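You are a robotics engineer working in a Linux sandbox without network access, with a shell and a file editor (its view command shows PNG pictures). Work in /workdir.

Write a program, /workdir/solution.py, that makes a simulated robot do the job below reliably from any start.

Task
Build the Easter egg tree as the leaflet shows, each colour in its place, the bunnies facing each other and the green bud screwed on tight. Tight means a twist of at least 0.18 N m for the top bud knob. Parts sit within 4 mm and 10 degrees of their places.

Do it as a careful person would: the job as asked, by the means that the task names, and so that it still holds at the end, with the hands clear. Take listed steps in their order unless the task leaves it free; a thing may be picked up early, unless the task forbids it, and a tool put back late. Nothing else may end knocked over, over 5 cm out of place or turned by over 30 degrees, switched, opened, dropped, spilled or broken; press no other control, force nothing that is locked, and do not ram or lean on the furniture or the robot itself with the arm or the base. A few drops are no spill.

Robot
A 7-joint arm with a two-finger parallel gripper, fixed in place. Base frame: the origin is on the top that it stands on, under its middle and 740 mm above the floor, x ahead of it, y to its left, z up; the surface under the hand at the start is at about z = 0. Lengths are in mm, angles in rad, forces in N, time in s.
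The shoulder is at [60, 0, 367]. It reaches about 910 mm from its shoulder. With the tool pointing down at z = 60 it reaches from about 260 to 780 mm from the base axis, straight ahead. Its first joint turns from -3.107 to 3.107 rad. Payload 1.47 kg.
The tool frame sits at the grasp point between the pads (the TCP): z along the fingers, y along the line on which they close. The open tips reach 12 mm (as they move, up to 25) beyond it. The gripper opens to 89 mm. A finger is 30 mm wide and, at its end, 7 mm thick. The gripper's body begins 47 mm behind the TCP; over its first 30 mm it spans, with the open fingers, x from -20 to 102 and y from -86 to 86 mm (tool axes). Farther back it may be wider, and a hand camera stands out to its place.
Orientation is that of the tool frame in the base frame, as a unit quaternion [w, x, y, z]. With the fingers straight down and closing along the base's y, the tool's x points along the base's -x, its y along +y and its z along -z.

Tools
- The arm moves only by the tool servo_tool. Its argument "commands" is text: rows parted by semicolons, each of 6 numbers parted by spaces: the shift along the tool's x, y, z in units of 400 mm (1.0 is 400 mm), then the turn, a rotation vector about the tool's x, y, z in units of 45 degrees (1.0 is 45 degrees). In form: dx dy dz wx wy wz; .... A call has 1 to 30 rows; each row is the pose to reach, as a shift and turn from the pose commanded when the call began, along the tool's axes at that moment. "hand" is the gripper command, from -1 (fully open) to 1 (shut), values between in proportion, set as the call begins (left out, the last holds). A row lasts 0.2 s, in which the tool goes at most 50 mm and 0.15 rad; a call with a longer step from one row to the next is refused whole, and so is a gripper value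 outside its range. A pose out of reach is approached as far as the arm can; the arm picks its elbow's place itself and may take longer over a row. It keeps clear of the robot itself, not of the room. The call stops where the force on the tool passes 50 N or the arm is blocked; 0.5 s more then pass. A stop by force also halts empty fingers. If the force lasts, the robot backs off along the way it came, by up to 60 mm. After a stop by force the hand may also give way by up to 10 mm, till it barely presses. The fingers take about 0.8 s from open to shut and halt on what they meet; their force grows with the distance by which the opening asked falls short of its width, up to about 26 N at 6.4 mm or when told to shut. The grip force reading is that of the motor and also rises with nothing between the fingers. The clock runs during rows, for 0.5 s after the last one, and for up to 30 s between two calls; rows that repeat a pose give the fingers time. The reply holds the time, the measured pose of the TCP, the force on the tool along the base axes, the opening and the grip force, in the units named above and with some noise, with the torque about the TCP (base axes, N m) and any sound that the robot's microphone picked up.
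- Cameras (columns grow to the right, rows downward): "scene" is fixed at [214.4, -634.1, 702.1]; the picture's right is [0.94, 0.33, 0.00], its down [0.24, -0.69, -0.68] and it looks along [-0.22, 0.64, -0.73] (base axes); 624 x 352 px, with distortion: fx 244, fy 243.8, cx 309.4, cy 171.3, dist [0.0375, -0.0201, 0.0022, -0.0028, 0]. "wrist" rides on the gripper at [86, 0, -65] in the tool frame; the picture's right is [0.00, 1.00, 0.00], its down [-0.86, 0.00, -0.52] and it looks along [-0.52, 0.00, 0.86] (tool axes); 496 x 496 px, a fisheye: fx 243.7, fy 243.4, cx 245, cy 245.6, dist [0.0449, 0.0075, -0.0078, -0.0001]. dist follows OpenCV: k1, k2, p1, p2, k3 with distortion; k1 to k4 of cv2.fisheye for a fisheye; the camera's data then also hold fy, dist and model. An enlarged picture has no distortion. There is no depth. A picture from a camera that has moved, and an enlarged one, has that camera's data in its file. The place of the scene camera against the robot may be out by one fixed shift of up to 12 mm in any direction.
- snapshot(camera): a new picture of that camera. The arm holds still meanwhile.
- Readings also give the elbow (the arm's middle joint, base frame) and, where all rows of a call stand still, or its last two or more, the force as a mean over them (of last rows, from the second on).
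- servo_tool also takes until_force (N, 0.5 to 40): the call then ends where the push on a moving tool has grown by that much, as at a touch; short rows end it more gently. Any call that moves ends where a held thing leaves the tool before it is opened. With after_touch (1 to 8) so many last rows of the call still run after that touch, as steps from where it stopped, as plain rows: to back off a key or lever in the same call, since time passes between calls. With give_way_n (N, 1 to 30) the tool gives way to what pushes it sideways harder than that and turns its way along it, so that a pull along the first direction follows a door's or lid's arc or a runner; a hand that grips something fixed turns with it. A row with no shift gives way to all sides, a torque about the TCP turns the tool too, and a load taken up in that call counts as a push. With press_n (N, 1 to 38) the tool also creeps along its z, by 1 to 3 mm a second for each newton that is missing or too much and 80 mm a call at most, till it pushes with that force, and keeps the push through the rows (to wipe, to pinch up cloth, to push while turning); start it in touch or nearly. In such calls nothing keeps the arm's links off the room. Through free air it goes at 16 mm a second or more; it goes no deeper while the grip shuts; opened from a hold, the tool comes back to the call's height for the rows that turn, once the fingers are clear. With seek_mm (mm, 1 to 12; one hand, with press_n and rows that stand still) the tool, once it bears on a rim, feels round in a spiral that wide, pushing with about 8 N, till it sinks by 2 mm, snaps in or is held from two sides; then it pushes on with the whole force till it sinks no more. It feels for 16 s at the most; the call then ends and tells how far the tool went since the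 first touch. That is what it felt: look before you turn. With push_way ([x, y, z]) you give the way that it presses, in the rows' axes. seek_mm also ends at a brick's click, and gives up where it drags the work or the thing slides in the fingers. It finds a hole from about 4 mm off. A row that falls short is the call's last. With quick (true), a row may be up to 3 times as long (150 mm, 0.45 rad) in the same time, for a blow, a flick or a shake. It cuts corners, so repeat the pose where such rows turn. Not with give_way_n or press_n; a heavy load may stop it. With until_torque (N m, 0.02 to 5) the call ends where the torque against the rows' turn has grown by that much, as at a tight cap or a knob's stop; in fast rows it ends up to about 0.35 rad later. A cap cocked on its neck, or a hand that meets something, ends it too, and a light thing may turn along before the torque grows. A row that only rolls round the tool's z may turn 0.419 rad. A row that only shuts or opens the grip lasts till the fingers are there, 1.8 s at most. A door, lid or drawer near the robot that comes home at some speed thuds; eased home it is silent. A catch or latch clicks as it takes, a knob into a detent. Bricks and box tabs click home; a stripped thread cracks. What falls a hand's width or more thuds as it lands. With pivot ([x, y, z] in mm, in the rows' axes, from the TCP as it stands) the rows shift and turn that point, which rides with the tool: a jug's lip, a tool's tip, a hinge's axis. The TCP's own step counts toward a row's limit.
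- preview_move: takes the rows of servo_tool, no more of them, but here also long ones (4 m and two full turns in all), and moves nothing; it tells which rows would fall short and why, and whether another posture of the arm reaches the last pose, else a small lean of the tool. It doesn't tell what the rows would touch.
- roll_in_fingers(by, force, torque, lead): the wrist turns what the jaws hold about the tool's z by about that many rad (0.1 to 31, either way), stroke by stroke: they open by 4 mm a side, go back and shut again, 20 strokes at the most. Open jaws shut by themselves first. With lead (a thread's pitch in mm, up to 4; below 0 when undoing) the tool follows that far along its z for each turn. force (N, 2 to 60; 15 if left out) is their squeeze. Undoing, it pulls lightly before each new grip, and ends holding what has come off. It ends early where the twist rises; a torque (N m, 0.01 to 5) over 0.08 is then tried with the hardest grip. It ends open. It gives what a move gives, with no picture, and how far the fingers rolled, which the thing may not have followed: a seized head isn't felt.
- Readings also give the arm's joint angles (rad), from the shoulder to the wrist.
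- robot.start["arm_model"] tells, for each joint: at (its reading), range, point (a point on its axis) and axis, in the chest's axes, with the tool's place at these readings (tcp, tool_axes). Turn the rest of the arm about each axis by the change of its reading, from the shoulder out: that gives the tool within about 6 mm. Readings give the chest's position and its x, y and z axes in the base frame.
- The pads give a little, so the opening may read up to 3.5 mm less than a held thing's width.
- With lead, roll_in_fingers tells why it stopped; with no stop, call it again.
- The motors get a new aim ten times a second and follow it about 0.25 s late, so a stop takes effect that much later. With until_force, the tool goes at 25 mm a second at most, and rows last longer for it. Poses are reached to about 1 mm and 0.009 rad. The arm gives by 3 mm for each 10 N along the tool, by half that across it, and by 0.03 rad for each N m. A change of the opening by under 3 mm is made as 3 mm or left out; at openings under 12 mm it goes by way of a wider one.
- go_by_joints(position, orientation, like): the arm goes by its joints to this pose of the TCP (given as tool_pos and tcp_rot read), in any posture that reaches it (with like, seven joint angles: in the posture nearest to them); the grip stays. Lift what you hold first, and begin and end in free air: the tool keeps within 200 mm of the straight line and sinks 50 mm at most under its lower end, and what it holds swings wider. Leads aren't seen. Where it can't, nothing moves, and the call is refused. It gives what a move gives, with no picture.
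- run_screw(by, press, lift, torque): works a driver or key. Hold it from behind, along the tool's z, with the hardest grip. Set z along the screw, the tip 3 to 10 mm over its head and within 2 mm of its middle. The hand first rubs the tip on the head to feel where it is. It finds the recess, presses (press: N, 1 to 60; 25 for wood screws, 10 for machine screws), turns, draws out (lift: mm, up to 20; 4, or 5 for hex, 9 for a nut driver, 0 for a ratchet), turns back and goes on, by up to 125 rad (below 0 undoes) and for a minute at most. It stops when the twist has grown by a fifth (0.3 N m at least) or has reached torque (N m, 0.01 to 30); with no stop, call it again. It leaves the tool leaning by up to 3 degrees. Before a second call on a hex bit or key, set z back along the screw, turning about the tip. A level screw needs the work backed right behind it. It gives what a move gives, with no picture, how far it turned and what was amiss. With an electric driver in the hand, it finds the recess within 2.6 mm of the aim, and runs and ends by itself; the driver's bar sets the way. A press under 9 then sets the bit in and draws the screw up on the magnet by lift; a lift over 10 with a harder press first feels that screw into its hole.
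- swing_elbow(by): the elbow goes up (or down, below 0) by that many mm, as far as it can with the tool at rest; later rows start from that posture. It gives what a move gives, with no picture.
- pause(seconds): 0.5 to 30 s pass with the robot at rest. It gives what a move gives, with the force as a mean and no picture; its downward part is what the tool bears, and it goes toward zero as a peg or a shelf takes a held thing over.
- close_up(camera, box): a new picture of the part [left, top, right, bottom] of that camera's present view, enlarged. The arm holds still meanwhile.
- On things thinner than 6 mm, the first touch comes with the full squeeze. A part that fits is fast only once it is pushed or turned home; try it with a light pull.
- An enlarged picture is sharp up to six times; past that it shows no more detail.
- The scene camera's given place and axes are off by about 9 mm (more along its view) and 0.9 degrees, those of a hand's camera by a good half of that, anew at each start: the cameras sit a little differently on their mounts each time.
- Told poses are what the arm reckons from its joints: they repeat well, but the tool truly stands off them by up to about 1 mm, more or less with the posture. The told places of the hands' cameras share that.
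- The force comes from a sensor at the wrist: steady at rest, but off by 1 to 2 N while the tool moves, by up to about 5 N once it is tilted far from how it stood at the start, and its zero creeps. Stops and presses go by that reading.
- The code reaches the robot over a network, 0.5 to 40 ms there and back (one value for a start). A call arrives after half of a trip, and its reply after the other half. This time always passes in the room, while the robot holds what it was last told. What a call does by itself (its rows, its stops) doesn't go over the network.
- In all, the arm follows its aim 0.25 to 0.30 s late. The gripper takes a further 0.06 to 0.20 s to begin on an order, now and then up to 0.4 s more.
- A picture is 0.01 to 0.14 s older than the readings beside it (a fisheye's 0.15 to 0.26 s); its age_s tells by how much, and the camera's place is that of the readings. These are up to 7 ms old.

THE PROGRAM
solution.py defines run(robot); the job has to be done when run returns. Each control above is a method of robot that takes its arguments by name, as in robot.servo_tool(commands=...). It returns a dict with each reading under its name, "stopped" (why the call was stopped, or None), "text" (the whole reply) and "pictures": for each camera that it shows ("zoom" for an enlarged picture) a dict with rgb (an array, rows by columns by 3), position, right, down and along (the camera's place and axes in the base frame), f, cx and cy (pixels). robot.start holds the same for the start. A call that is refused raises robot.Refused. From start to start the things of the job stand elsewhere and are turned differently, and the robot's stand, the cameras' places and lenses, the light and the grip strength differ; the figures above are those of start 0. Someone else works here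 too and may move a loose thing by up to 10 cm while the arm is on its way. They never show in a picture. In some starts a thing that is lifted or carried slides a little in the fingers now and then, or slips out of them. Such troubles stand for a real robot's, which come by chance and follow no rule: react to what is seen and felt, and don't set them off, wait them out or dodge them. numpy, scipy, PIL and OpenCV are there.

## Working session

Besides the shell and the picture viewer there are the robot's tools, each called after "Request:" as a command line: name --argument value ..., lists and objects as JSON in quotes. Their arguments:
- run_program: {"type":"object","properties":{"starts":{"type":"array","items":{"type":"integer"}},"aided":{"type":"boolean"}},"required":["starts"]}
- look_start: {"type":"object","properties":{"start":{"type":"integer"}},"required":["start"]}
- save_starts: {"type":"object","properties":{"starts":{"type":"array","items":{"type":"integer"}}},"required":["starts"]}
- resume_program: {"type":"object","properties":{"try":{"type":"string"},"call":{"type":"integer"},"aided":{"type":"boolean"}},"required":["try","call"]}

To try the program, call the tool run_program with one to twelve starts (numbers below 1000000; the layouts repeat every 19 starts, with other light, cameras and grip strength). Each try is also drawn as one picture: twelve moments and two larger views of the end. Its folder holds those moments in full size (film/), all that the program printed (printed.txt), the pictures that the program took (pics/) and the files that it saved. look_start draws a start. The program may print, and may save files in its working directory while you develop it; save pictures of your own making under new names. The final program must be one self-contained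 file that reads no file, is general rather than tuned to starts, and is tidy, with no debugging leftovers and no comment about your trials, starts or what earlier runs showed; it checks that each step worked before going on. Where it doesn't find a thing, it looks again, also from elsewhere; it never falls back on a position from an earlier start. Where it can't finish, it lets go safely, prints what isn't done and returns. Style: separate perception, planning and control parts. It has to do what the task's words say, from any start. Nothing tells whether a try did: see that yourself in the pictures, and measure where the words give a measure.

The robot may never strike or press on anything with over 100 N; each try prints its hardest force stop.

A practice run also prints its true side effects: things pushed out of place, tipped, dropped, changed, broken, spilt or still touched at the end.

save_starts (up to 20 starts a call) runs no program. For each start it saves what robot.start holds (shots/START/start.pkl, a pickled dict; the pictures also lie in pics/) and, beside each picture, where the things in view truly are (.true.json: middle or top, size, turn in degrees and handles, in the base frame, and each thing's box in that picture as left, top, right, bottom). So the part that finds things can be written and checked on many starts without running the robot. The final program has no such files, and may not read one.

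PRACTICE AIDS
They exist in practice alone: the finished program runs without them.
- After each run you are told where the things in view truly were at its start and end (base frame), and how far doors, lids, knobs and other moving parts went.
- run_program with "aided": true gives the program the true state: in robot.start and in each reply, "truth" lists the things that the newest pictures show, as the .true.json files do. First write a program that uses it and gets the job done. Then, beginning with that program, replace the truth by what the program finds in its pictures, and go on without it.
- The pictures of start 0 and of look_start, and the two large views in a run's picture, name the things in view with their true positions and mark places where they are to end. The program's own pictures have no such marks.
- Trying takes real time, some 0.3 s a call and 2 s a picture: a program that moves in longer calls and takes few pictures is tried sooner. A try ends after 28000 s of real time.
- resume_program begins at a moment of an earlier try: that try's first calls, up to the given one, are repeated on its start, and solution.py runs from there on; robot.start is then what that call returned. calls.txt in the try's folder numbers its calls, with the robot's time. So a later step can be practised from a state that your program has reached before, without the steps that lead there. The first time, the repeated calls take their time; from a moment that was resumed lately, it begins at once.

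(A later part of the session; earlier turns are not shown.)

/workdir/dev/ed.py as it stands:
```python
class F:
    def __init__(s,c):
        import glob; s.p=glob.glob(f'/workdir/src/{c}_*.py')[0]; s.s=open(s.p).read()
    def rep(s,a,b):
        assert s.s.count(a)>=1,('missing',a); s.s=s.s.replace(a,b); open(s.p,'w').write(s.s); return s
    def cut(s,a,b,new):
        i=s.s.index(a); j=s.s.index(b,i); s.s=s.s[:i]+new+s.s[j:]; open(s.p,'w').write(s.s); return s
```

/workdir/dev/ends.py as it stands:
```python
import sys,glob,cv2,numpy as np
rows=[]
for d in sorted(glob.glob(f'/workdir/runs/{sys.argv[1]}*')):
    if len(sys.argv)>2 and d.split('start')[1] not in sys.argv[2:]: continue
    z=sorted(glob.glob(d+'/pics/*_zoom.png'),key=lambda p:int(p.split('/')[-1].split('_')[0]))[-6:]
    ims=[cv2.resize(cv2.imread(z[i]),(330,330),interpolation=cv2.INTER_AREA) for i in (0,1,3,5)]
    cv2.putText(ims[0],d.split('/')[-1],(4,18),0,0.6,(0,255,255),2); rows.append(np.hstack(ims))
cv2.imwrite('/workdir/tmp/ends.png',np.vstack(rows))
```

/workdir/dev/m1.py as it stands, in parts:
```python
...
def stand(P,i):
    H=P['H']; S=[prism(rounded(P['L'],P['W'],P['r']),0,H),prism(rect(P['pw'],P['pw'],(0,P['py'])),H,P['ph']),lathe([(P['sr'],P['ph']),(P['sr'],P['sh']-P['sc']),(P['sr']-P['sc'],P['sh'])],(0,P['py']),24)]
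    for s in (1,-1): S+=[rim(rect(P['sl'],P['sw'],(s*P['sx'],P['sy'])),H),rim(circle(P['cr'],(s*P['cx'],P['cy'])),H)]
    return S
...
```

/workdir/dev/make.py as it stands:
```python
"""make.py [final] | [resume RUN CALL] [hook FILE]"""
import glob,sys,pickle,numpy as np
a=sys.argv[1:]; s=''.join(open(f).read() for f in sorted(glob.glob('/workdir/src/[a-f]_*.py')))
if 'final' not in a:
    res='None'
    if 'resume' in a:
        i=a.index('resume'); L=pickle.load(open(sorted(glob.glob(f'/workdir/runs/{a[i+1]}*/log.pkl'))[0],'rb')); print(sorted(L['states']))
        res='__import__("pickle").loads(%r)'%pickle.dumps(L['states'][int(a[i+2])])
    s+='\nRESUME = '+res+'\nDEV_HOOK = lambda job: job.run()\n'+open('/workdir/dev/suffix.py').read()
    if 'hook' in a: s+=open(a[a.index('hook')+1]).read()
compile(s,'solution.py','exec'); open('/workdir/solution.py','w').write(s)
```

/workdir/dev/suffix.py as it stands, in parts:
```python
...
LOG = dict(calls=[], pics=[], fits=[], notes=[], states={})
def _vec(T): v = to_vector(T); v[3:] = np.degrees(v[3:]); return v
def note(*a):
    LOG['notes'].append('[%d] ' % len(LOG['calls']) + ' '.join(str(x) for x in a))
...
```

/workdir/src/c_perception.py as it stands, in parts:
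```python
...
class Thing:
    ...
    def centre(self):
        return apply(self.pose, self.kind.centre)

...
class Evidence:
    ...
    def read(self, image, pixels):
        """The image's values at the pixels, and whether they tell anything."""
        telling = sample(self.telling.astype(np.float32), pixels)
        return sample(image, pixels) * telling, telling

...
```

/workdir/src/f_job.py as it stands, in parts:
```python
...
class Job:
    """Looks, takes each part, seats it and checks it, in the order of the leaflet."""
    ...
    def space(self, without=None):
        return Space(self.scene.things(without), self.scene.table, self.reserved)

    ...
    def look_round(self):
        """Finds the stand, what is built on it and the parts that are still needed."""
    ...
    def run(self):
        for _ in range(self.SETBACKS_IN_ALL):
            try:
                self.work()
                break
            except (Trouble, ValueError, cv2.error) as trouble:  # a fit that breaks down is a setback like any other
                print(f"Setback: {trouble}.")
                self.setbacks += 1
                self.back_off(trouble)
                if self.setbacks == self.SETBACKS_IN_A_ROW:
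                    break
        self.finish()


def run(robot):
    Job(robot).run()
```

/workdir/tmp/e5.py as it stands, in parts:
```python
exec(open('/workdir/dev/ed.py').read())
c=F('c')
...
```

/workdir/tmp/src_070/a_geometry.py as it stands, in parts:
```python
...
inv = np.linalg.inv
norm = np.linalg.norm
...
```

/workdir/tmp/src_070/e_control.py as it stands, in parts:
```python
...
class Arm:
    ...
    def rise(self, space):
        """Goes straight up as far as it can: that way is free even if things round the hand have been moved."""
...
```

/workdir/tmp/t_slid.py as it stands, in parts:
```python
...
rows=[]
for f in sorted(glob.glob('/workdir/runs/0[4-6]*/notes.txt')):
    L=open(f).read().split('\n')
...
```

View /workdir/tmp/a.png

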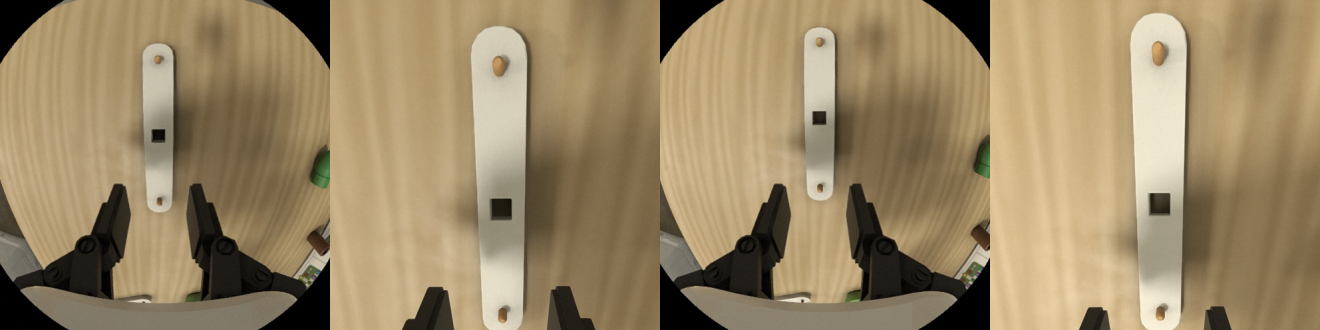

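```bash
cd /workdir && python3 - <<'EOF'
exec(open('/workdir/dev/ed.py').read())
F('f').rep('''            except (Trouble, ValueError, cv2.error) as trouble:  # a fit that breaks down is a setback like any other
''','''            except Exception as trouble:  # whatever goes wrong, the hand is made safe and everything is looked at anew
''')
EOF
cat > tmp/hook_relook.py <<'EOF'

def DEV_HOOK(job):
    b, look, phase = Job.build, Job.look_round, int(abs(job.arm.lens['rgb'].sum())) % 3
    def build(j, step):
        b(j, step)
        if j.steps.index(step) % 3 == phase and j.steps.index(step) < 18:
            j.arm.rise(j.space())
            before = [(t.kind, t.centre) for t in j.scene.loose]; L, S, n = j.scene.leaflet.pose, j.scene.stand.pose, len(j.scene.built)
            j.look_round()
            moved = [(t.kind.name, t.centre.round().tolist(), t.upright) for t in j.scene.loose if not any(k is t.kind and norm(c - t.centre) < 5 for k, c in before)]
            dl, ds = _vec(inv(L) @ j.scene.leaflet.pose), _vec(inv(S) @ j.scene.stand.pose)
            bad = moved or len(before) != len(j.scene.loose) or norm(dl) > 6 or norm(ds) > 2.5 or n != len(j.scene.built) or j.doubtful
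            note('RELOOK', n, len(before), len(j.scene.loose), moved, dl[[0, 1, 5]], ds[[0, 1, 2, 5]], 'BAD' if bad else '')
    Job.build = build
    back = Job.back_off
    def back_off(j, trouble):
        if not isinstance(trouble, Trouble): note('EXC', ''.join(traceback.format_exception(trouble))[-600:]); print(LOG['notes'][-1])
        back(j, trouble)
    Job.back_off = back_off
    job.run()
EOF
python3 dev/make.py hook tmp/hook_relook.py && awk 'length>128{print FILENAME": "FNR": "length}' src/*.py
```

```text
(no output)
```

Request:
run_program --starts '[160,190,191,192,194]' --aided false

```text
start 160: the program ran to its end; ended at 1871 s after 1366 calls; force stops 0; side effects: none; picture: runs/071_start160/film.png
truly, at the start (base frame, mm): tree stand middle [257.0, 323.0, 97.0], turned -90.0 degrees; short trunk sleeve middle [131.0, 621.0, 11.0], turned 82.0 degrees; long branch middle [247.0, 549.0, 12.0], turned -2.0 degrees; painted egg middle [338.0, -39.0, 21.0], turned -2.0 degrees; painted egg middle [349.0, -181.0, 21.0], turned 81.0 degrees; painted egg middle [283.0, -31.0, 21.0], turned 151.0 degrees; painted egg middle [299.0, 48.0, 21.0], turned 27.0 degrees; long trunk sleeve middle [352.0, 628.0, 25.0], turned -77.0 degrees; medium branch middle [142.0, 767.0, 12.0], turned -89.0 degrees; painted egg middle [191.0, 126.0, 21.0], turned -137.0 degrees; painted egg middle [399.0, 256.0, 21.0], turned -59.0 degrees; long trunk sleeve middle [448.0, 584.0, 25.0], turned -17.0 degrees; short branch middle [380.0, 377.0, 12.0], turned -90.0 degrees; painted egg middle [457.0, 44.0, 21.0], turned -152.0 degrees; painted egg middle [222.0, -70.0, 21.0], turned 38.0 degrees; wooden bunny middle [405.0, 82.0, 38.0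], turned -86.0 degrees
truly, at the end (base frame, mm): tree stand middle [257.0, 323.0, 97.0], turned -90.0 degrees; short trunk sleeve middle [277.0, 323.0, 34.0], turned 82.0 degrees; long branch middle [278.0, 323.0, 56.0], turned -90.0 degrees; painted egg middle [278.0, 264.0, 78.0], turned -91.0 degrees; painted egg middle [278.0, 383.0, 78.0], turned -174.0 degrees; painted egg middle [278.0, 215.0, 78.0], turned 132.0 degrees; painted egg middle [277.0, 431.0, 78.0], turned 116.0 degrees; long trunk sleeve middle [277.0, 324.0, 82.0], turned 102.0 degrees; medium branch middle [277.0, 323.0, 118.0], turned 180.0 degrees; painted egg middle [347.0, 323.0, 140.0], turned -121.0 degrees; painted egg middle [208.0, 324.0, 140.0], turned 32.0 degrees; long trunk sleeve middle [277.0, 324.0, 144.0], turned 14.0 degrees; short branch middle [277.0, 323.0, 180.0], turned -91.0 degrees; painted egg middle [277.0, 379.0, 201.0], turned -76.0 degrees; painted egg middle [277.0, 268.0, 201.0], turned 8.0 degrees; wooden bunny middle [224.0, 414.0, 53.0], turned -90.0 degrees
Setback: the long branch has moved.
The tree is built and the bud is tight.
1362 calls 429 pics 1654s (robot 1197s)

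start 190: the program ran to its end; ended at 1815 s after 1321 calls; force stops 0; side effects: none; picture: runs/071_start190/film.png
truly, at the start (base frame, mm): tree stand middle [327.0, 129.0, 97.0], turned -94.0 degrees; short trunk sleeve middle [343.0, 615.0, 11.0], turned 166.0 degrees; long branch middle [332.0, 307.0, 12.0], turned 5.0 degrees; painted egg middle [445.0, -327.0, 21.0], turned 27.0 degrees; painted egg middle [506.0, -86.0, 21.0], turned -3.0 degrees; painted egg middle [329.0, -144.0, 21.0], turned -179.0 degrees; painted egg middle [279.0, -253.0, 21.0], turned 52.0 degrees; long trunk sleeve middle [286.0, 494.0, 25.0], turned -123.0 degrees; medium branch middle [355.0, 400.0, 12.0], turned -178.0 degrees; painted egg middle [197.0, -247.0, 21.0], turned -25.0 degrees; painted egg middle [413.0, -214.0, 21.0], turned 49.0 degrees; long trunk sleeve middle [378.0, 484.0, 25.0], turned 126.0 degrees; short branch middle [110.0, 460.0, 12.0], turned 112.0 degrees; painted egg middle [432.0, -38.0, 21.0], turned 165.0 degrees; painted egg middle [62.0, -292.0, 21.0], turned 115.0 degrees; wooden bunny middle [221.0, -134.0, 38.0], turned -65.0 degrees
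truly, at the end (base frame, mm): tree stand middle [327.0, 129.0, 97.0], turned -94.0 degrees; short trunk sleeve middle [347.0, 128.0, 34.0], turned -59.0 degrees; long branch middle [347.0, 128.0, 56.0], turned 85.0 degrees; painted egg middle [352.0, 188.0, 78.0], turned 159.0 degrees; painted egg middle [342.0, 68.0, 78.0], turned -98.0 degrees; painted egg middle [338.0, 21.0, 78.0], turned 145.0 degrees; painted egg middle [356.0, 235.0, 78.0], turned -166.0 degrees; long trunk sleeve middle [347.0, 128.0, 144.0], turned 173.0 degrees; medium branch middle [347.0, 128.0, 118.0], turned 175.0 degrees; painted egg middle [416.0, 122.0, 139.0], turned 30.0 degrees; painted egg middle [277.0, 134.0, 139.0], turned -150.0 degrees; long trunk sleeve middle [347.0, 128.0, 82.0], turned 76.0 degrees; short branch middle [347.0, 127.0, 180.0], turned 85.0 degrees; painted egg middle [343.0, 72.0, 201.0], turned 115.0 degrees; painted egg middle [352.0, 183.0, 201.0], turned -70.0 degrees; wooden bunny middle [299.0, 222.0, 53.0], turned -95.0 degrees
The tree is built and the bud is tight.
1320 calls 455 pics 1622s (robot 1204s)

start 191: the program ran to its end; ended at 2053 s after 1459 calls; force stops 0; side effects: none; picture: runs/071_start191/film.png
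truly, at the start (base frame, mm): tree stand middle [277.0, -117.0, 97.0], turned -141.0 degrees; short trunk sleeve middle [602.0, 40.0, 11.0], turned -49.0 degrees; long branch middle [431.0, 29.0, 12.0], turned -55.0 degrees; painted egg middle [-106.0, -401.0, 21.0], turned -71.0 degrees; painted egg middle [156.0, -345.0, 21.0], turned 44.0 degrees; painted egg middle [52.0, -387.0, 21.0], turned 47.0 degrees; painted egg middle [431.0, -454.0, 21.0], turned 109.0 degrees; long trunk sleeve middle [267.0, 194.0, 25.0], turned -43.0 degrees; medium branch middle [529.0, 256.0, 12.0], turned -80.0 degrees; painted egg middle [129.0, -571.0, 21.0], turned 62.0 degrees; painted egg middle [119.0, -224.0, 21.0], turned 82.0 degrees; long trunk sleeve middle [421.0, -126.0, 25.0], turned 14.0 degrees; short branch middle [494.0, 80.0, 12.0], turned -51.0 degrees; painted egg middle [-108.0, -175.0, 21.0], turned 127.0 degrees; painted egg middle [207.0, -516.0, 21.0], turned 30.0 degrees; wooden bunny middle [235.0, -370.0, 38.0], turned -158.0 degrees
truly, at the end (base frame, mm): tree stand middle [278.0, -120.0, 97.0], turned -130.0 degrees; short trunk sleeve middle [293.0, -133.0, 34.0], turned -76.0 degrees; long branch middle [293.0, -133.0, 56.0], turned 50.0 degrees; painted egg middle [332.0, -87.0, 78.0], turned 100.0 degrees; painted egg middle [255.0, -179.0, 78.0], turned 34.0 degrees; painted egg middle [363.0, -50.0, 78.0], turned -172.0 degrees; painted egg middle [224.0, -215.0, 78.0], turned 173.0 degrees; long trunk sleeve middle [293.0, -133.0, 144.0], turned -99.0 degrees; medium branch middle [293.0, -133.0, 118.0], turned 140.0 degrees; painted egg middle [240.0, -88.0, 139.0], turned 127.0 degrees; painted egg middle [347.0, -178.0, 139.0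], turned 132.0 degrees; long trunk sleeve middle [294.0, -133.0, 82.0], turned 4.0 degrees; short branch middle [293.0, -133.0, 180.0], turned 49.0 degrees; painted egg middle [257.0, -175.0, 201.0], turned 118.0 degrees; painted egg middle [330.0, -91.0, 201.0], turned 155.0 degrees; wooden bunny middle [310.0, -29.0, 53.0], turned -129.0 degrees
Setback: the pink egg is not where it was.
The tree is built and the bud is tight.
1458 calls 500 pics 1788s (robot 1306s)

start 192: the program ran to its end; ended at 1936 s after 1366 calls; force stops 0; side effects: none; picture: runs/071_start192/film.png
truly, at the start (base frame, mm): tree stand middle [295.0, 84.0, 97.0], turned -6.0 degrees; short trunk sleeve middle [784.0, 246.0, 11.0], turned 110.0 degrees; long branch middle [537.0, 170.0, 12.0], turned -53.0 degrees; painted egg middle [143.0, -193.0, 21.0], turned -3.0 degrees; painted egg middle [202.0, -436.0, 21.0], turned -21.0 degrees; painted egg middle [380.0, -291.0, 21.0], turned -135.0 degrees; painted egg middle [68.0, -327.0, 21.0], turned -80.0 degrees; long trunk sleeve middle [726.0, 170.0, 25.0], turned 8.0 degrees; medium branch middle [494.0, 474.0, 12.0], turned -145.0 degrees; painted egg middle [72.0, -159.0, 21.0], turned -158.0 degrees; painted egg middle [183.0, -152.0, 21.0], turned 140.0 degrees; long trunk sleeve middle [357.0, 268.0, 25.0], turned 6.0 degrees; short branch middle [545.0, 315.0, 12.0], turned -57.0 degrees; painted egg middle [177.0, -366.0, 21.0], turned 111.0 degrees; painted egg middle [537.0, -204.0, 21.0], turned -96.0 degrees; wooden bunny middle [336.0, -141.0, 38.0], turned -121.0 degrees
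truly, at the end (base frame, mm): tree stand middle [385.0, 86.0, 97.0], turned -18.0 degrees; short trunk sleeve middle [390.0, 104.0, 34.0], turned 64.0 degrees; long branch middle [390.0, 105.0, 56.0], turned -17.0 degrees; painted egg middle [447.0, 87.0, 78.0], turned 69.0 degrees; painted egg middle [334.0, 123.0, 78.0], turned 52.0 degrees; painted egg middle [287.0, 137.0, 78.0], turned 88.0 degrees; painted egg middle [494.0, 72.0, 78.0], turned -4.0 degrees; long trunk sleeve middle [391.0, 105.0, 82.0], turned -142.0 degrees; medium branch middle [391.0, 104.0, 118.0], turned -108.0 degrees; painted egg middle [412.0, 171.0, 140.0], turned 0.0 degrees; painted egg middle [369.0, 38.0, 140.0], turned 77.0 degrees; long trunk sleeve middle [391.0, 105.0, 144.0], turned -43.0 degrees; short branch middle [391.0, 105.0, 180.0], turned 162.0 degrees; painted egg middle [338.0, 122.0, 201.0], turned 62.0 degrees; painted egg middle [444.0, 87.0, 201.0], turned 36.0 degrees; wooden bunny middle [288.0, 80.0, 53.0], turned -17.0 degrees
The tree is built and the bud is tight.
1366 calls 465 pics 1672s (robot 1239s)

start 194: the program ran to its end; ended at 1966 s after 1378 calls; force stops 0; side effects: none; picture: runs/071_start194/film.png
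truly, at the start (base frame, mm): tree stand middle [214.0, -162.0, 97.0], turned -135.0 degrees; short trunk sleeve middle [601.0, 132.0, 11.0], turned -36.0 degrees; long branch middle [390.0, -33.0, 12.0], turned 125.0 degrees; painted egg middle [11.0, -438.0, 21.0], turned 70.0 degrees; painted egg middle [332.0, -464.0, 21.0], turned -55.0 degrees; painted egg middle [358.0, -222.0, 21.0], turned 33.0 degrees; painted egg middle [207.0, -408.0, 21.0], turned -72.0 degrees; long trunk sleeve middle [554.0, -63.0, 25.0], turned 156.0 degrees; medium branch middle [446.0, 47.0, 12.0], turned -42.0 degrees; painted egg middle [-116.0, -329.0, 21.0], turned 11.0 degrees; painted egg middle [60.0, -151.0, 21.0], turned -13.0 degrees; long trunk sleeve middle [428.0, -193.0, 25.0], turned -56.0 degrees; short branch middle [497.0, 156.0, 12.0], turned 19.0 degrees; painted egg middle [262.0, -362.0, 21.0], turned 129.0 degrees; painted egg middle [145.0, -523.0, 21.0], turned 0.0 degrees; wooden bunny middle [122.0, -323.0, 38.0], turned -151.0 degrees
truly, at the end (base frame, mm): tree stand middle [214.0, -163.0, 97.0], turned -135.0 degrees; long branch middle [228.0, -176.0, 56.0], turned 45.0 degrees; painted egg middle [271.0, -134.0, 78.0], turned 175.0 degrees; painted egg middle [186.0, -219.0, 78.0], turned -55.0 degrees; painted egg middle [152.0, -253.0, 78.0], turned -118.0 degrees; painted egg middle [305.0, -100.0, 78.0], turned 17.0 degrees; long trunk sleeve middle [229.0, -177.0, 82.0], turned 111.0 degrees; medium branch middle [228.0, -177.0, 118.0], turned -45.0 degrees; painted egg middle [277.0, -226.0, 140.0], turned 101.0 degrees; painted egg middle [179.0, -127.0, 140.0], turned 16.0 degrees; long trunk sleeve middle [228.0, -176.0, 144.0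], turned -155.0 degrees; short branch middle [228.0, -177.0, 180.0], turned -136.0 degrees; painted egg middle [268.0, -138.0, 201.0], turned -126.0 degrees; painted egg middle [189.0, -216.0, 201.0], turned -61.0 degrees; wooden bunny middle [255.0, -74.0, 53.0], turned -135.0 degrees; potted wooden tulip middle [221.0, -108.0, 46.0], turned 157.0 degrees
The tree is built and the bud is tight.
1376 calls 461 pics 1718s (robot 1273s)
```

```bash
cd /workdir; rm -rf tmp/src_071; cp -r src tmp/src_071; grep -c RELOOK runs/071*/notes.txt | tr '\n' ' '; grep "RELOOK.*BAD\|EXC\|DOUBTS\|TROUBLE\| twist " runs/071*/notes.txt | grep -v "found no way there" | sed 's#runs/071_start##;s#/notes.txt##;s/np.True_/T/g' | cut -c1-200
```

```text
runs/071_start160/notes.txt:6 runs/071_start190/notes.txt:6 runs/071_start191/notes.txt:6 runs/071_start192/notes.txt:6 runs/071_start194/notes.txt:6 160:[201] RELOOK 1 18 18 [('medium branch', [141.0, 776.0, 11.0], T)] [ 0.1 -0.3 -0. ] [ 0.4  0.9 -1.4  0.2] BAD
160:[365] RELOOK 4 15 15 [('medium branch', [141.0, 771.0, 10.0], T)] [-0.1 -0.3  0.1] [ 0.3  1.1 -0.7 -0.1] BAD
160:[428] TROUBLE in take the long branch has moved
160:[614] RELOOK 7 12 12 [('medium branch', [141.0, 777.0, 11.0], T)] [ 0.  -0.6  0. ] [ 0.4  0.5 -0.7 -0.1] BAD
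160:[776] RELOOK 10 9 9 [('medium branch', [141.0, 771.0, 10.0], T)] [-0.2  0.1 -0. ] [-0.   0.2 -0.6 -0. ] BAD
160:[1222] roll_in_fingers the twist at the wrist rose to the torque asked for [277.4 324.5 214.4] 18.117 .
160:[1248] twist 0.313 grip 28.1
190:[1119] roll_in_fingers the twist at the wrist rose to the torque asked for [347.6 127.9 212.2] 17.82 .
190:[1123] roll_in_fingers the twist at the wrist rose to the torque asked for [347.3 128.1 216.1] 0.297 .
190:[1142] twist 0.360 grip 24.3
191:[218] RELOOK 1 18 18 [] [ 0.2 -0.1 -0. ] [ 2.1  0.4 -1.4 -0.2] BAD
191:[549] TROUBLE in take the pink egg is not where it was
191:[1314] roll_in_fingers the twist at the wrist rose to the torque asked for [ 293.4 -132.9  212.5] 17.907 .
191:[1321] roll_in_fingers the twist at the wrist rose to the torque asked for [ 293.6 -133.   217.6] 0.017 .
191:[1340] twist 0.307 grip 27.4
192:[1223] roll_in_fingers the twist at the wrist rose to the torque asked for [390.9 104.9 217.4] 1.571 .
192:[1249] twist 0.313 grip 23.9
194:[1233] roll_in_fingers the twist at the wrist rose to the torque asked for [ 228.9 -176.7  216.7] 10.786 .
194:[1242] roll_in_fingers the twist at the wrist rose to the torque asked for [ 227.7 -176.8  217.1] 0.035 .
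194:[1259] twist 0.327 grip 27.9
```

```bash
cd /workdir && python3 dev/make.py final && cp solution.py tmp/final_072.py; tail -22 solution.py
```

```text
                self.arm.unwind(self.space())
        undone = [step.kind.name for step in self.steps if step in self.missing() + self.doubtful]
        if self.bud_twist is None or self.bud_twist <= SURE_TORQUE:
            undone.append("tightening the bud")
        print("Not done: " + ", ".join(undone) if undone else "The tree is built and the bud is tight.")

    def run(self):
        for _ in range(self.SETBACKS_IN_ALL):
            try:
                self.work()
                break
            except Exception as trouble:  # whatever goes wrong, the hand is made safe and everything is looked at anew
                print(f"Setback: {trouble}.")
                self.setbacks += 1
                self.back_off(trouble)
                if self.setbacks == self.SETBACKS_IN_A_ROW:
                    break
        self.finish()


def run(robot):
    Job(robot).run()
```

Request:
run_program --starts '[161,163,164,165,166,179]' --aided false

```text
start 161: the program ran to its end; ended at 1536 s after 1004 calls; force stops 0; side effects: none; picture: runs/072_start161/film.png
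truly, at the start (base frame, mm): tree stand middle [278.0, 195.0, 97.0], turned -123.0 degrees; short trunk sleeve middle [41.0, 406.0, 11.0], turned -108.0 degrees; long branch middle [408.0, 503.0, 12.0], turned 91.0 degrees; painted egg middle [361.0, -100.0, 21.0], turned 77.0 degrees; painted egg middle [140.0, -261.0, 21.0], turned 96.0 degrees; painted egg middle [424.0, -118.0, 21.0], turned 109.0 degrees; painted egg middle [176.0, -170.0, 21.0], turned 64.0 degrees; long trunk sleeve middle [81.0, 499.0, 25.0], turned 128.0 degrees; medium branch middle [265.0, 525.0, 12.0], turned 6.0 degrees; painted egg middle [201.0, -17.0, 21.0], turned -26.0 degrees; painted egg middle [419.0, -220.0, 21.0], turned -99.0 degrees; long trunk sleeve middle [160.0, 391.0, 25.0], turned -84.0 degrees; short branch middle [221.0, 653.0, 12.0], turned 112.0 degrees; painted egg middle [252.0, -143.0, 21.0], turned 66.0 degrees; painted egg middle [416.0, -24.0, 21.0], turned -94.0 degrees; wooden bunny middle [294.0, -45.0, 38.0], turned -108.0 degrees
truly, at the end (base frame, mm): tree stand middle [311.0, 225.0, 97.0], turned -111.0 degrees; short trunk sleeve middle [330.0, 218.0, 34.0], turned 66.0 degrees; long branch middle [330.0, 218.0, 56.0], turned -110.0 degrees; painted egg middle [351.0, 274.0, 78.0], turned 176.0 degrees; painted egg middle [309.0, 162.0, 78.0], turned 87.0 degrees; painted egg middle [368.0, 319.0, 78.0], turned 178.0 degrees; painted egg middle [292.0, 117.0, 78.0], turned 43.0 degrees; long trunk sleeve middle [329.0, 217.0, 82.0], turned 92.0 degrees; medium branch middle [330.0, 218.0, 118.0], turned -21.0 degrees; painted egg middle [395.0, 193.0, 140.0], turned -61.0 degrees; painted egg middle [265.0, 243.0, 140.0], turned 78.0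 degrees; long trunk sleeve middle [329.0, 218.0, 144.0], turned -104.0 degrees; short branch middle [330.0, 218.0, 180.0], turned 68.0 degrees; painted egg middle [309.0, 166.0, 201.0], turned -4.0 degrees; painted egg middle [350.0, 269.0, 201.0], turned -7.0 degrees; wooden bunny middle [311.0, 322.0, 53.0], turned -110.0 degrees
The tree is built and the bud is tight.

start 163: the program ran to its end; ended at 1542 s after 1007 calls; force stops 0; side effects: none; picture: runs/072_start163/film.png
truly, at the start (base frame, mm): tree stand middle [292.0, 107.0, 97.0], turned -89.0 degrees; short trunk sleeve middle [438.0, 482.0, 11.0], turned -40.0 degrees; long branch middle [216.0, 293.0, 12.0], turned -6.0 degrees; painted egg middle [334.0, -211.0, 21.0], turned -9.0 degrees; painted egg middle [595.0, 21.0, 21.0], turned 67.0 degrees; painted egg middle [402.0, 115.0, 21.0], turned -42.0 degrees; painted egg middle [405.0, -334.0, 21.0], turned 105.0 degrees; long trunk sleeve middle [422.0, 345.0, 25.0], turned 148.0 degrees; medium branch middle [266.0, 643.0, 12.0], turned 179.0 degrees; painted egg middle [221.0, -228.0, 21.0], turned -119.0 degrees; painted egg middle [105.0, -274.0, 21.0], turned 11.0 degrees; long trunk sleeve middle [73.0, 512.0, 25.0], turned -15.0 degrees; short branch middle [240.0, 439.0, 12.0], turned 110.0 degrees; painted egg middle [136.0, -379.0, 21.0], turned -165.0 degrees; painted egg middle [459.0, -232.0, 21.0], turned -103.0 degrees; wooden bunny middle [415.0, -108.0, 38.0], turned -69.0 degrees
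truly, at the end (base frame, mm): tree stand middle [292.0, 107.0, 97.0], turned -89.0 degrees; short trunk sleeve middle [312.0, 108.0, 34.0], turned 110.0 degrees; long branch middle [312.0, 108.0, 56.0], turned -89.0 degrees; painted egg middle [311.0, 168.0, 78.0], turned 113.0 degrees; painted egg middle [312.0, 48.0, 78.0], turned 71.0 degrees; painted egg middle [313.0, 0.0, 78.0], turned -131.0 degrees; painted egg middle [311.0, 215.0, 78.0], turned -120.0 degrees; long trunk sleeve middle [313.0, 108.0, 144.0], turned 88.0 degrees; medium branch middle [312.0, 107.0, 118.0], turned -180.0 degrees; painted egg middle [243.0, 107.0, 139.0], turned -59.0 degrees; painted egg middle [382.0, 108.0, 139.0], turned 103.0 degrees; long trunk sleeve middle [313.0, 108.0, 82.0], turned 91.0 degrees; short branch middle [312.0, 107.0, 180.0], turned 89.0 degrees; painted egg middle [312.0, 52.0, 201.0], turned 178.0 degrees; painted egg middle [314.0, 163.0, 201.0], turned 15.0 degrees; wooden bunny middle [257.0, 197.0, 53.0], turned -88.0 degrees
The tree is built and the bud is tight.

start 164: the program ran to its end; ended at 1727 s after 1122 calls; force stops 0; side effects: none; picture: runs/072_start164/film.png
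truly, at the start (base frame, mm): tree stand middle [249.0, 41.0, 97.0], turned 87.0 degrees; short trunk sleeve middle [397.0, 385.0, 11.0], turned -147.0 degrees; long branch middle [79.0, 302.0, 12.0], turned -54.0 degrees; painted egg middle [392.0, 67.0, 21.0], turned 47.0 degrees; painted egg middle [125.0, -263.0, 21.0], turned -115.0 degrees; painted egg middle [353.0, -201.0, 21.0], turned 123.0 degrees; painted egg middle [65.0, -374.0, 21.0], turned 129.0 degrees; long trunk sleeve middle [409.0, 179.0, 25.0], turned -39.0 degrees; medium branch middle [198.0, 486.0, 12.0], turned -88.0 degrees; painted egg middle [274.0, -397.0, 21.0], turned -32.0 degrees; painted egg middle [186.0, -351.0, 21.0], turned 25.0 degrees; long trunk sleeve middle [304.0, 374.0, 25.0], turned -85.0 degrees; short branch middle [291.0, 300.0, 12.0], turned 19.0 degrees; painted egg middle [387.0, -444.0, 21.0], turned 68.0 degrees; painted egg middle [382.0, -379.0, 21.0], turned 156.0 degrees; wooden bunny middle [275.0, -175.0, 38.0], turned -110.0 degrees
truly, at the end (base frame, mm): tree stand middle [335.0, 26.0, 97.0], turned 74.0 degrees; short trunk sleeve middle [317.0, 32.0, 34.0], turned -149.0 degrees; long branch middle [316.0, 32.0, 56.0], turned -107.0 degrees; painted egg middle [333.0, 89.0, 78.0], turned 77.0 degrees; painted egg middle [299.0, -25.0, 78.0], turned -118.0 degrees; painted egg middle [348.0, 135.0, 78.0], turned -138.0 degrees; painted egg middle [284.0, -71.0, 78.0], turned -160.0 degrees; long trunk sleeve middle [316.0, 32.0, 144.0], turned -102.0 degrees; medium branch middle [316.0, 32.0, 118.0], turned 163.0 degrees; painted egg middle [383.0, 11.0, 140.0], turned -3.0 degrees; painted egg middle [250.0, 52.0, 139.0], turned 53.0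 degrees; long trunk sleeve middle [316.0, 32.0, 82.0], turned -131.0 degrees; short branch middle [316.0, 32.0, 180.0], turned 72.0 degrees; painted egg middle [300.0, -22.0, 201.0], turned -115.0 degrees; painted egg middle [333.0, 85.0, 201.0], turned -71.0 degrees; wooden bunny middle [343.0, -70.0, 53.0], turned 74.0 degrees
Setback: the stand is not where it was.
The tree is built and the bud is tight.

start 165: the program ran to its end; ended at 1709 s after 1105 calls; force stops 0; side effects: none; picture: runs/072_start165/film.png
truly, at the start (base frame, mm): tree stand middle [264.0, -55.0, 97.0], turned -95.0 degrees; short trunk sleeve middle [444.0, 157.0, 11.0], turned 78.0 degrees; long branch middle [281.0, 128.0, 12.0], turned 2.0 degrees; painted egg middle [121.0, -239.0, 21.0], turned 156.0 degrees; painted egg middle [490.0, -181.0, 21.0], turned 69.0 degrees; painted egg middle [228.0, -495.0, 21.0], turned 89.0 degrees; painted egg middle [382.0, -552.0, 21.0], turned -41.0 degrees; long trunk sleeve middle [402.0, 298.0, 25.0], turned 42.0 degrees; medium branch middle [320.0, 312.0, 12.0], turned -81.0 degrees; painted egg middle [222.0, -438.0, 21.0], turned 66.0 degrees; painted egg middle [600.0, -267.0, 21.0], turned -23.0 degrees; long trunk sleeve middle [74.0, 238.0, 25.0], turned -154.0 degrees; short branch middle [175.0, 337.0, 12.0], turned -163.0 degrees; painted egg middle [399.0, -229.0, 21.0], turned -160.0 degrees; painted egg middle [130.0, -446.0, 21.0], turned -64.0 degrees; wooden bunny middle [341.0, -274.0, 38.0], turned -116.0 degrees
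truly, at the end (base frame, mm): tree stand middle [264.0, -55.0, 97.0], turned -95.0 degrees; long branch middle [284.0, -57.0, 56.0], turned -95.0 degrees; painted egg middle [279.0, -116.0, 78.0], turned 136.0 degrees; painted egg middle [290.0, 2.0, 78.0], turned 167.0 degrees; painted egg middle [274.0, -164.0, 78.0], turned 83.0 degrees; painted egg middle [294.0, 50.0, 78.0], turned 103.0 degrees; long trunk sleeve middle [284.0, -58.0, 82.0], turned -172.0 degrees; medium branch middle [284.0, -57.0, 118.0], turned 175.0 degrees; painted egg middle [215.0, -50.0, 140.0], turned 106.0 degrees; painted egg middle [353.0, -63.0, 140.0], turned 93.0 degrees; long trunk sleeve middle [285.0, -57.0, 144.0], turned 88.0 degrees; short branch middle [285.0, -57.0, 180.0], turned 84.0 degrees; painted egg middle [278.0, -113.0, 201.0], turned 163.0 degrees; painted egg middle [291.0, -2.0, 201.0], turned 108.0 degrees; wooden bunny middle [239.0, 37.0, 53.0], turned -95.0 degrees; potted wooden tulip middle [234.0, -9.0, 46.0], turned 26.0 degrees
Setback: the long sleeve is stuck on its way home.
The tree is built and the bud is tight.

start 166: the program ran to its end; ended at 1827 s after 1207 calls; force stops 0; side effects: none; picture: runs/072_start166/film.png
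truly, at the start (base frame, mm): tree stand middle [222.0, 204.0, 97.0], turned -112.0 degrees; short trunk sleeve middle [359.0, 507.0, 11.0], turned 64.0 degrees; long branch middle [320.0, 412.0, 12.0], turned -2.0 degrees; painted egg middle [362.0, 271.0, 21.0], turned -167.0 degrees; painted egg middle [237.0, -72.0, 21.0], turned 141.0 degrees; painted egg middle [389.0, -145.0, 21.0], turned 92.0 degrees; long trunk sleeve middle [363.0, 662.0, 25.0], turned 177.0 degrees; medium branch middle [19.0, 400.0, 12.0], turned -64.0 degrees; painted egg middle [240.0, -134.0, 21.0], turned 102.0 degrees; painted egg middle [549.0, 201.0, 21.0], turned 152.0 degrees; long trunk sleeve middle [421.0, 588.0, 25.0], turned 117.0 degrees; short branch middle [251.0, 651.0, 12.0], turned 52.0 degrees; painted egg middle [190.0, 0.0, 21.0], turned 10.0 degrees; painted egg middle [531.0, 92.0, 21.0], turned -163.0 degrees; wooden bunny middle [349.0, 13.0, 38.0], turned -89.0 degrees; potted wooden tulip middle [383.0, 118.0, 31.0], turned 147.0 degrees
truly, at the end (base frame, mm): tree stand middle [267.0, 205.0, 97.0], turned -87.0 degrees; short trunk sleeve middle [287.0, 206.0, 34.0], turned -106.0 degrees; long branch middle [287.0, 206.0, 56.0], turned 93.0 degrees; painted egg middle [284.0, 266.0, 78.0], turned -98.0 degrees; painted egg middle [290.0, 147.0, 78.0], turned 28.0 degrees; painted egg middle [292.0, 98.0, 78.0], turned 84.0 degrees; painted egg middle [282.0, 314.0, 78.0], turned -161.0 degrees; long trunk sleeve middle [287.0, 206.0, 82.0], turned 120.0 degrees; medium branch middle [287.0, 206.0, 118.0], turned -177.0 degrees; painted egg middle [357.0, 209.0, 140.0], turned 119.0 degrees; painted egg middle [217.0, 203.0, 140.0], turned 21.0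 degrees; long trunk sleeve middle [288.0, 206.0, 144.0], turned 44.0 degrees; short branch middle [287.0, 206.0, 180.0], turned 93.0 degrees; painted egg middle [290.0, 151.0, 201.0], turned -46.0 degrees; painted egg middle [284.0, 261.0, 201.0], turned -70.0 degrees; wooden bunny middle [228.0, 293.0, 53.0], turned -87.0 degrees
Setback: the white bunny has slipped out of the hand.
The tree is built and the bud is tight.

start 179: the program ran to its end; ended at 2468 s after 1907 calls; force stops 0; side effects: none; picture: runs/072_start179/film.png
truly, at the start (base frame, mm): tree stand middle [257.0, 323.0, 97.0], turned -90.0 degrees; short trunk sleeve middle [131.0, 621.0, 11.0], turned 82.0 degrees; long branch middle [247.0, 549.0, 12.0], turned -2.0 degrees; painted egg middle [338.0, -39.0, 21.0], turned -2.0 degrees; painted egg middle [349.0, -181.0, 21.0], turned 81.0 degrees; painted egg middle [283.0, -31.0, 21.0], turned 151.0 degrees; painted egg middle [299.0, 48.0, 21.0], turned 27.0 degrees; long trunk sleeve middle [352.0, 628.0, 25.0], turned -77.0 degrees; medium branch middle [142.0, 767.0, 12.0], turned -89.0 degrees; painted egg middle [191.0, 126.0, 21.0], turned -137.0 degrees; painted egg middle [399.0, 256.0, 21.0], turned -59.0 degrees; long trunk sleeve middle [448.0, 584.0, 25.0], turned -17.0 degrees; short branch middle [380.0, 377.0, 12.0], turned -90.0 degrees; painted egg middle [457.0, 44.0, 21.0], turned -152.0 degrees; painted egg middle [222.0, -70.0, 21.0], turned 38.0 degrees; wooden bunny middle [405.0, 82.0, 38.0], turned -86.0 degrees
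truly, at the end (base frame, mm): tree stand middle [257.0, 323.0, 97.0], turned -90.0 degrees; short trunk sleeve middle [276.0, 323.0, 34.0], turned -114.0 degrees; long branch middle [277.0, 323.0, 56.0], turned 90.0 degrees; painted egg middle [277.0, 263.0, 78.0], turned -63.0 degrees; painted egg middle [277.0, 383.0, 78.0], turned -161.0 degrees; painted egg middle [277.0, 216.0, 78.0], turned 98.0 degrees; painted egg middle [277.0, 431.0, 78.0], turned 114.0 degrees; long trunk sleeve middle [277.0, 323.0, 144.0], turned -93.0 degrees; medium branch middle [276.0, 323.0, 118.0], turned 179.0 degrees; painted egg middle [346.0, 323.0, 139.0], turned -122.0 degrees; painted egg middle [207.0, 324.0, 139.0], turned 30.0 degrees; long trunk sleeve middle [277.0, 323.0, 82.0], turned 165.0 degrees; short branch middle [277.0, 323.0, 180.0], turned -90.0 degrees; painted egg middle [278.0, 379.0, 201.0], turned -77.0 degrees; painted egg middle [277.0, 268.0, 201.0], turned 12.0 degrees; wooden bunny middle [223.0, 413.0, 53.0], turned -90.0 degrees
Setback: the white bunny found no way in.
Setback: there is no free route.
Setback: the bud has slipped out of the hand.
Setback: there is no free route.
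Setback: there is no room round the bud.
Setback: there is no free route.
Setback: there is no free route.
Setback: there is no free route.
The tree is built and the bud is tight.
```

```bash
cd /workdir; cmp solution.py tmp/final_072.py && echo same; python3 dev/ends.py 072; ls runs 2>/dev/null | tail -3
```

```text
same
072_start165
072_start166
072_start179
```

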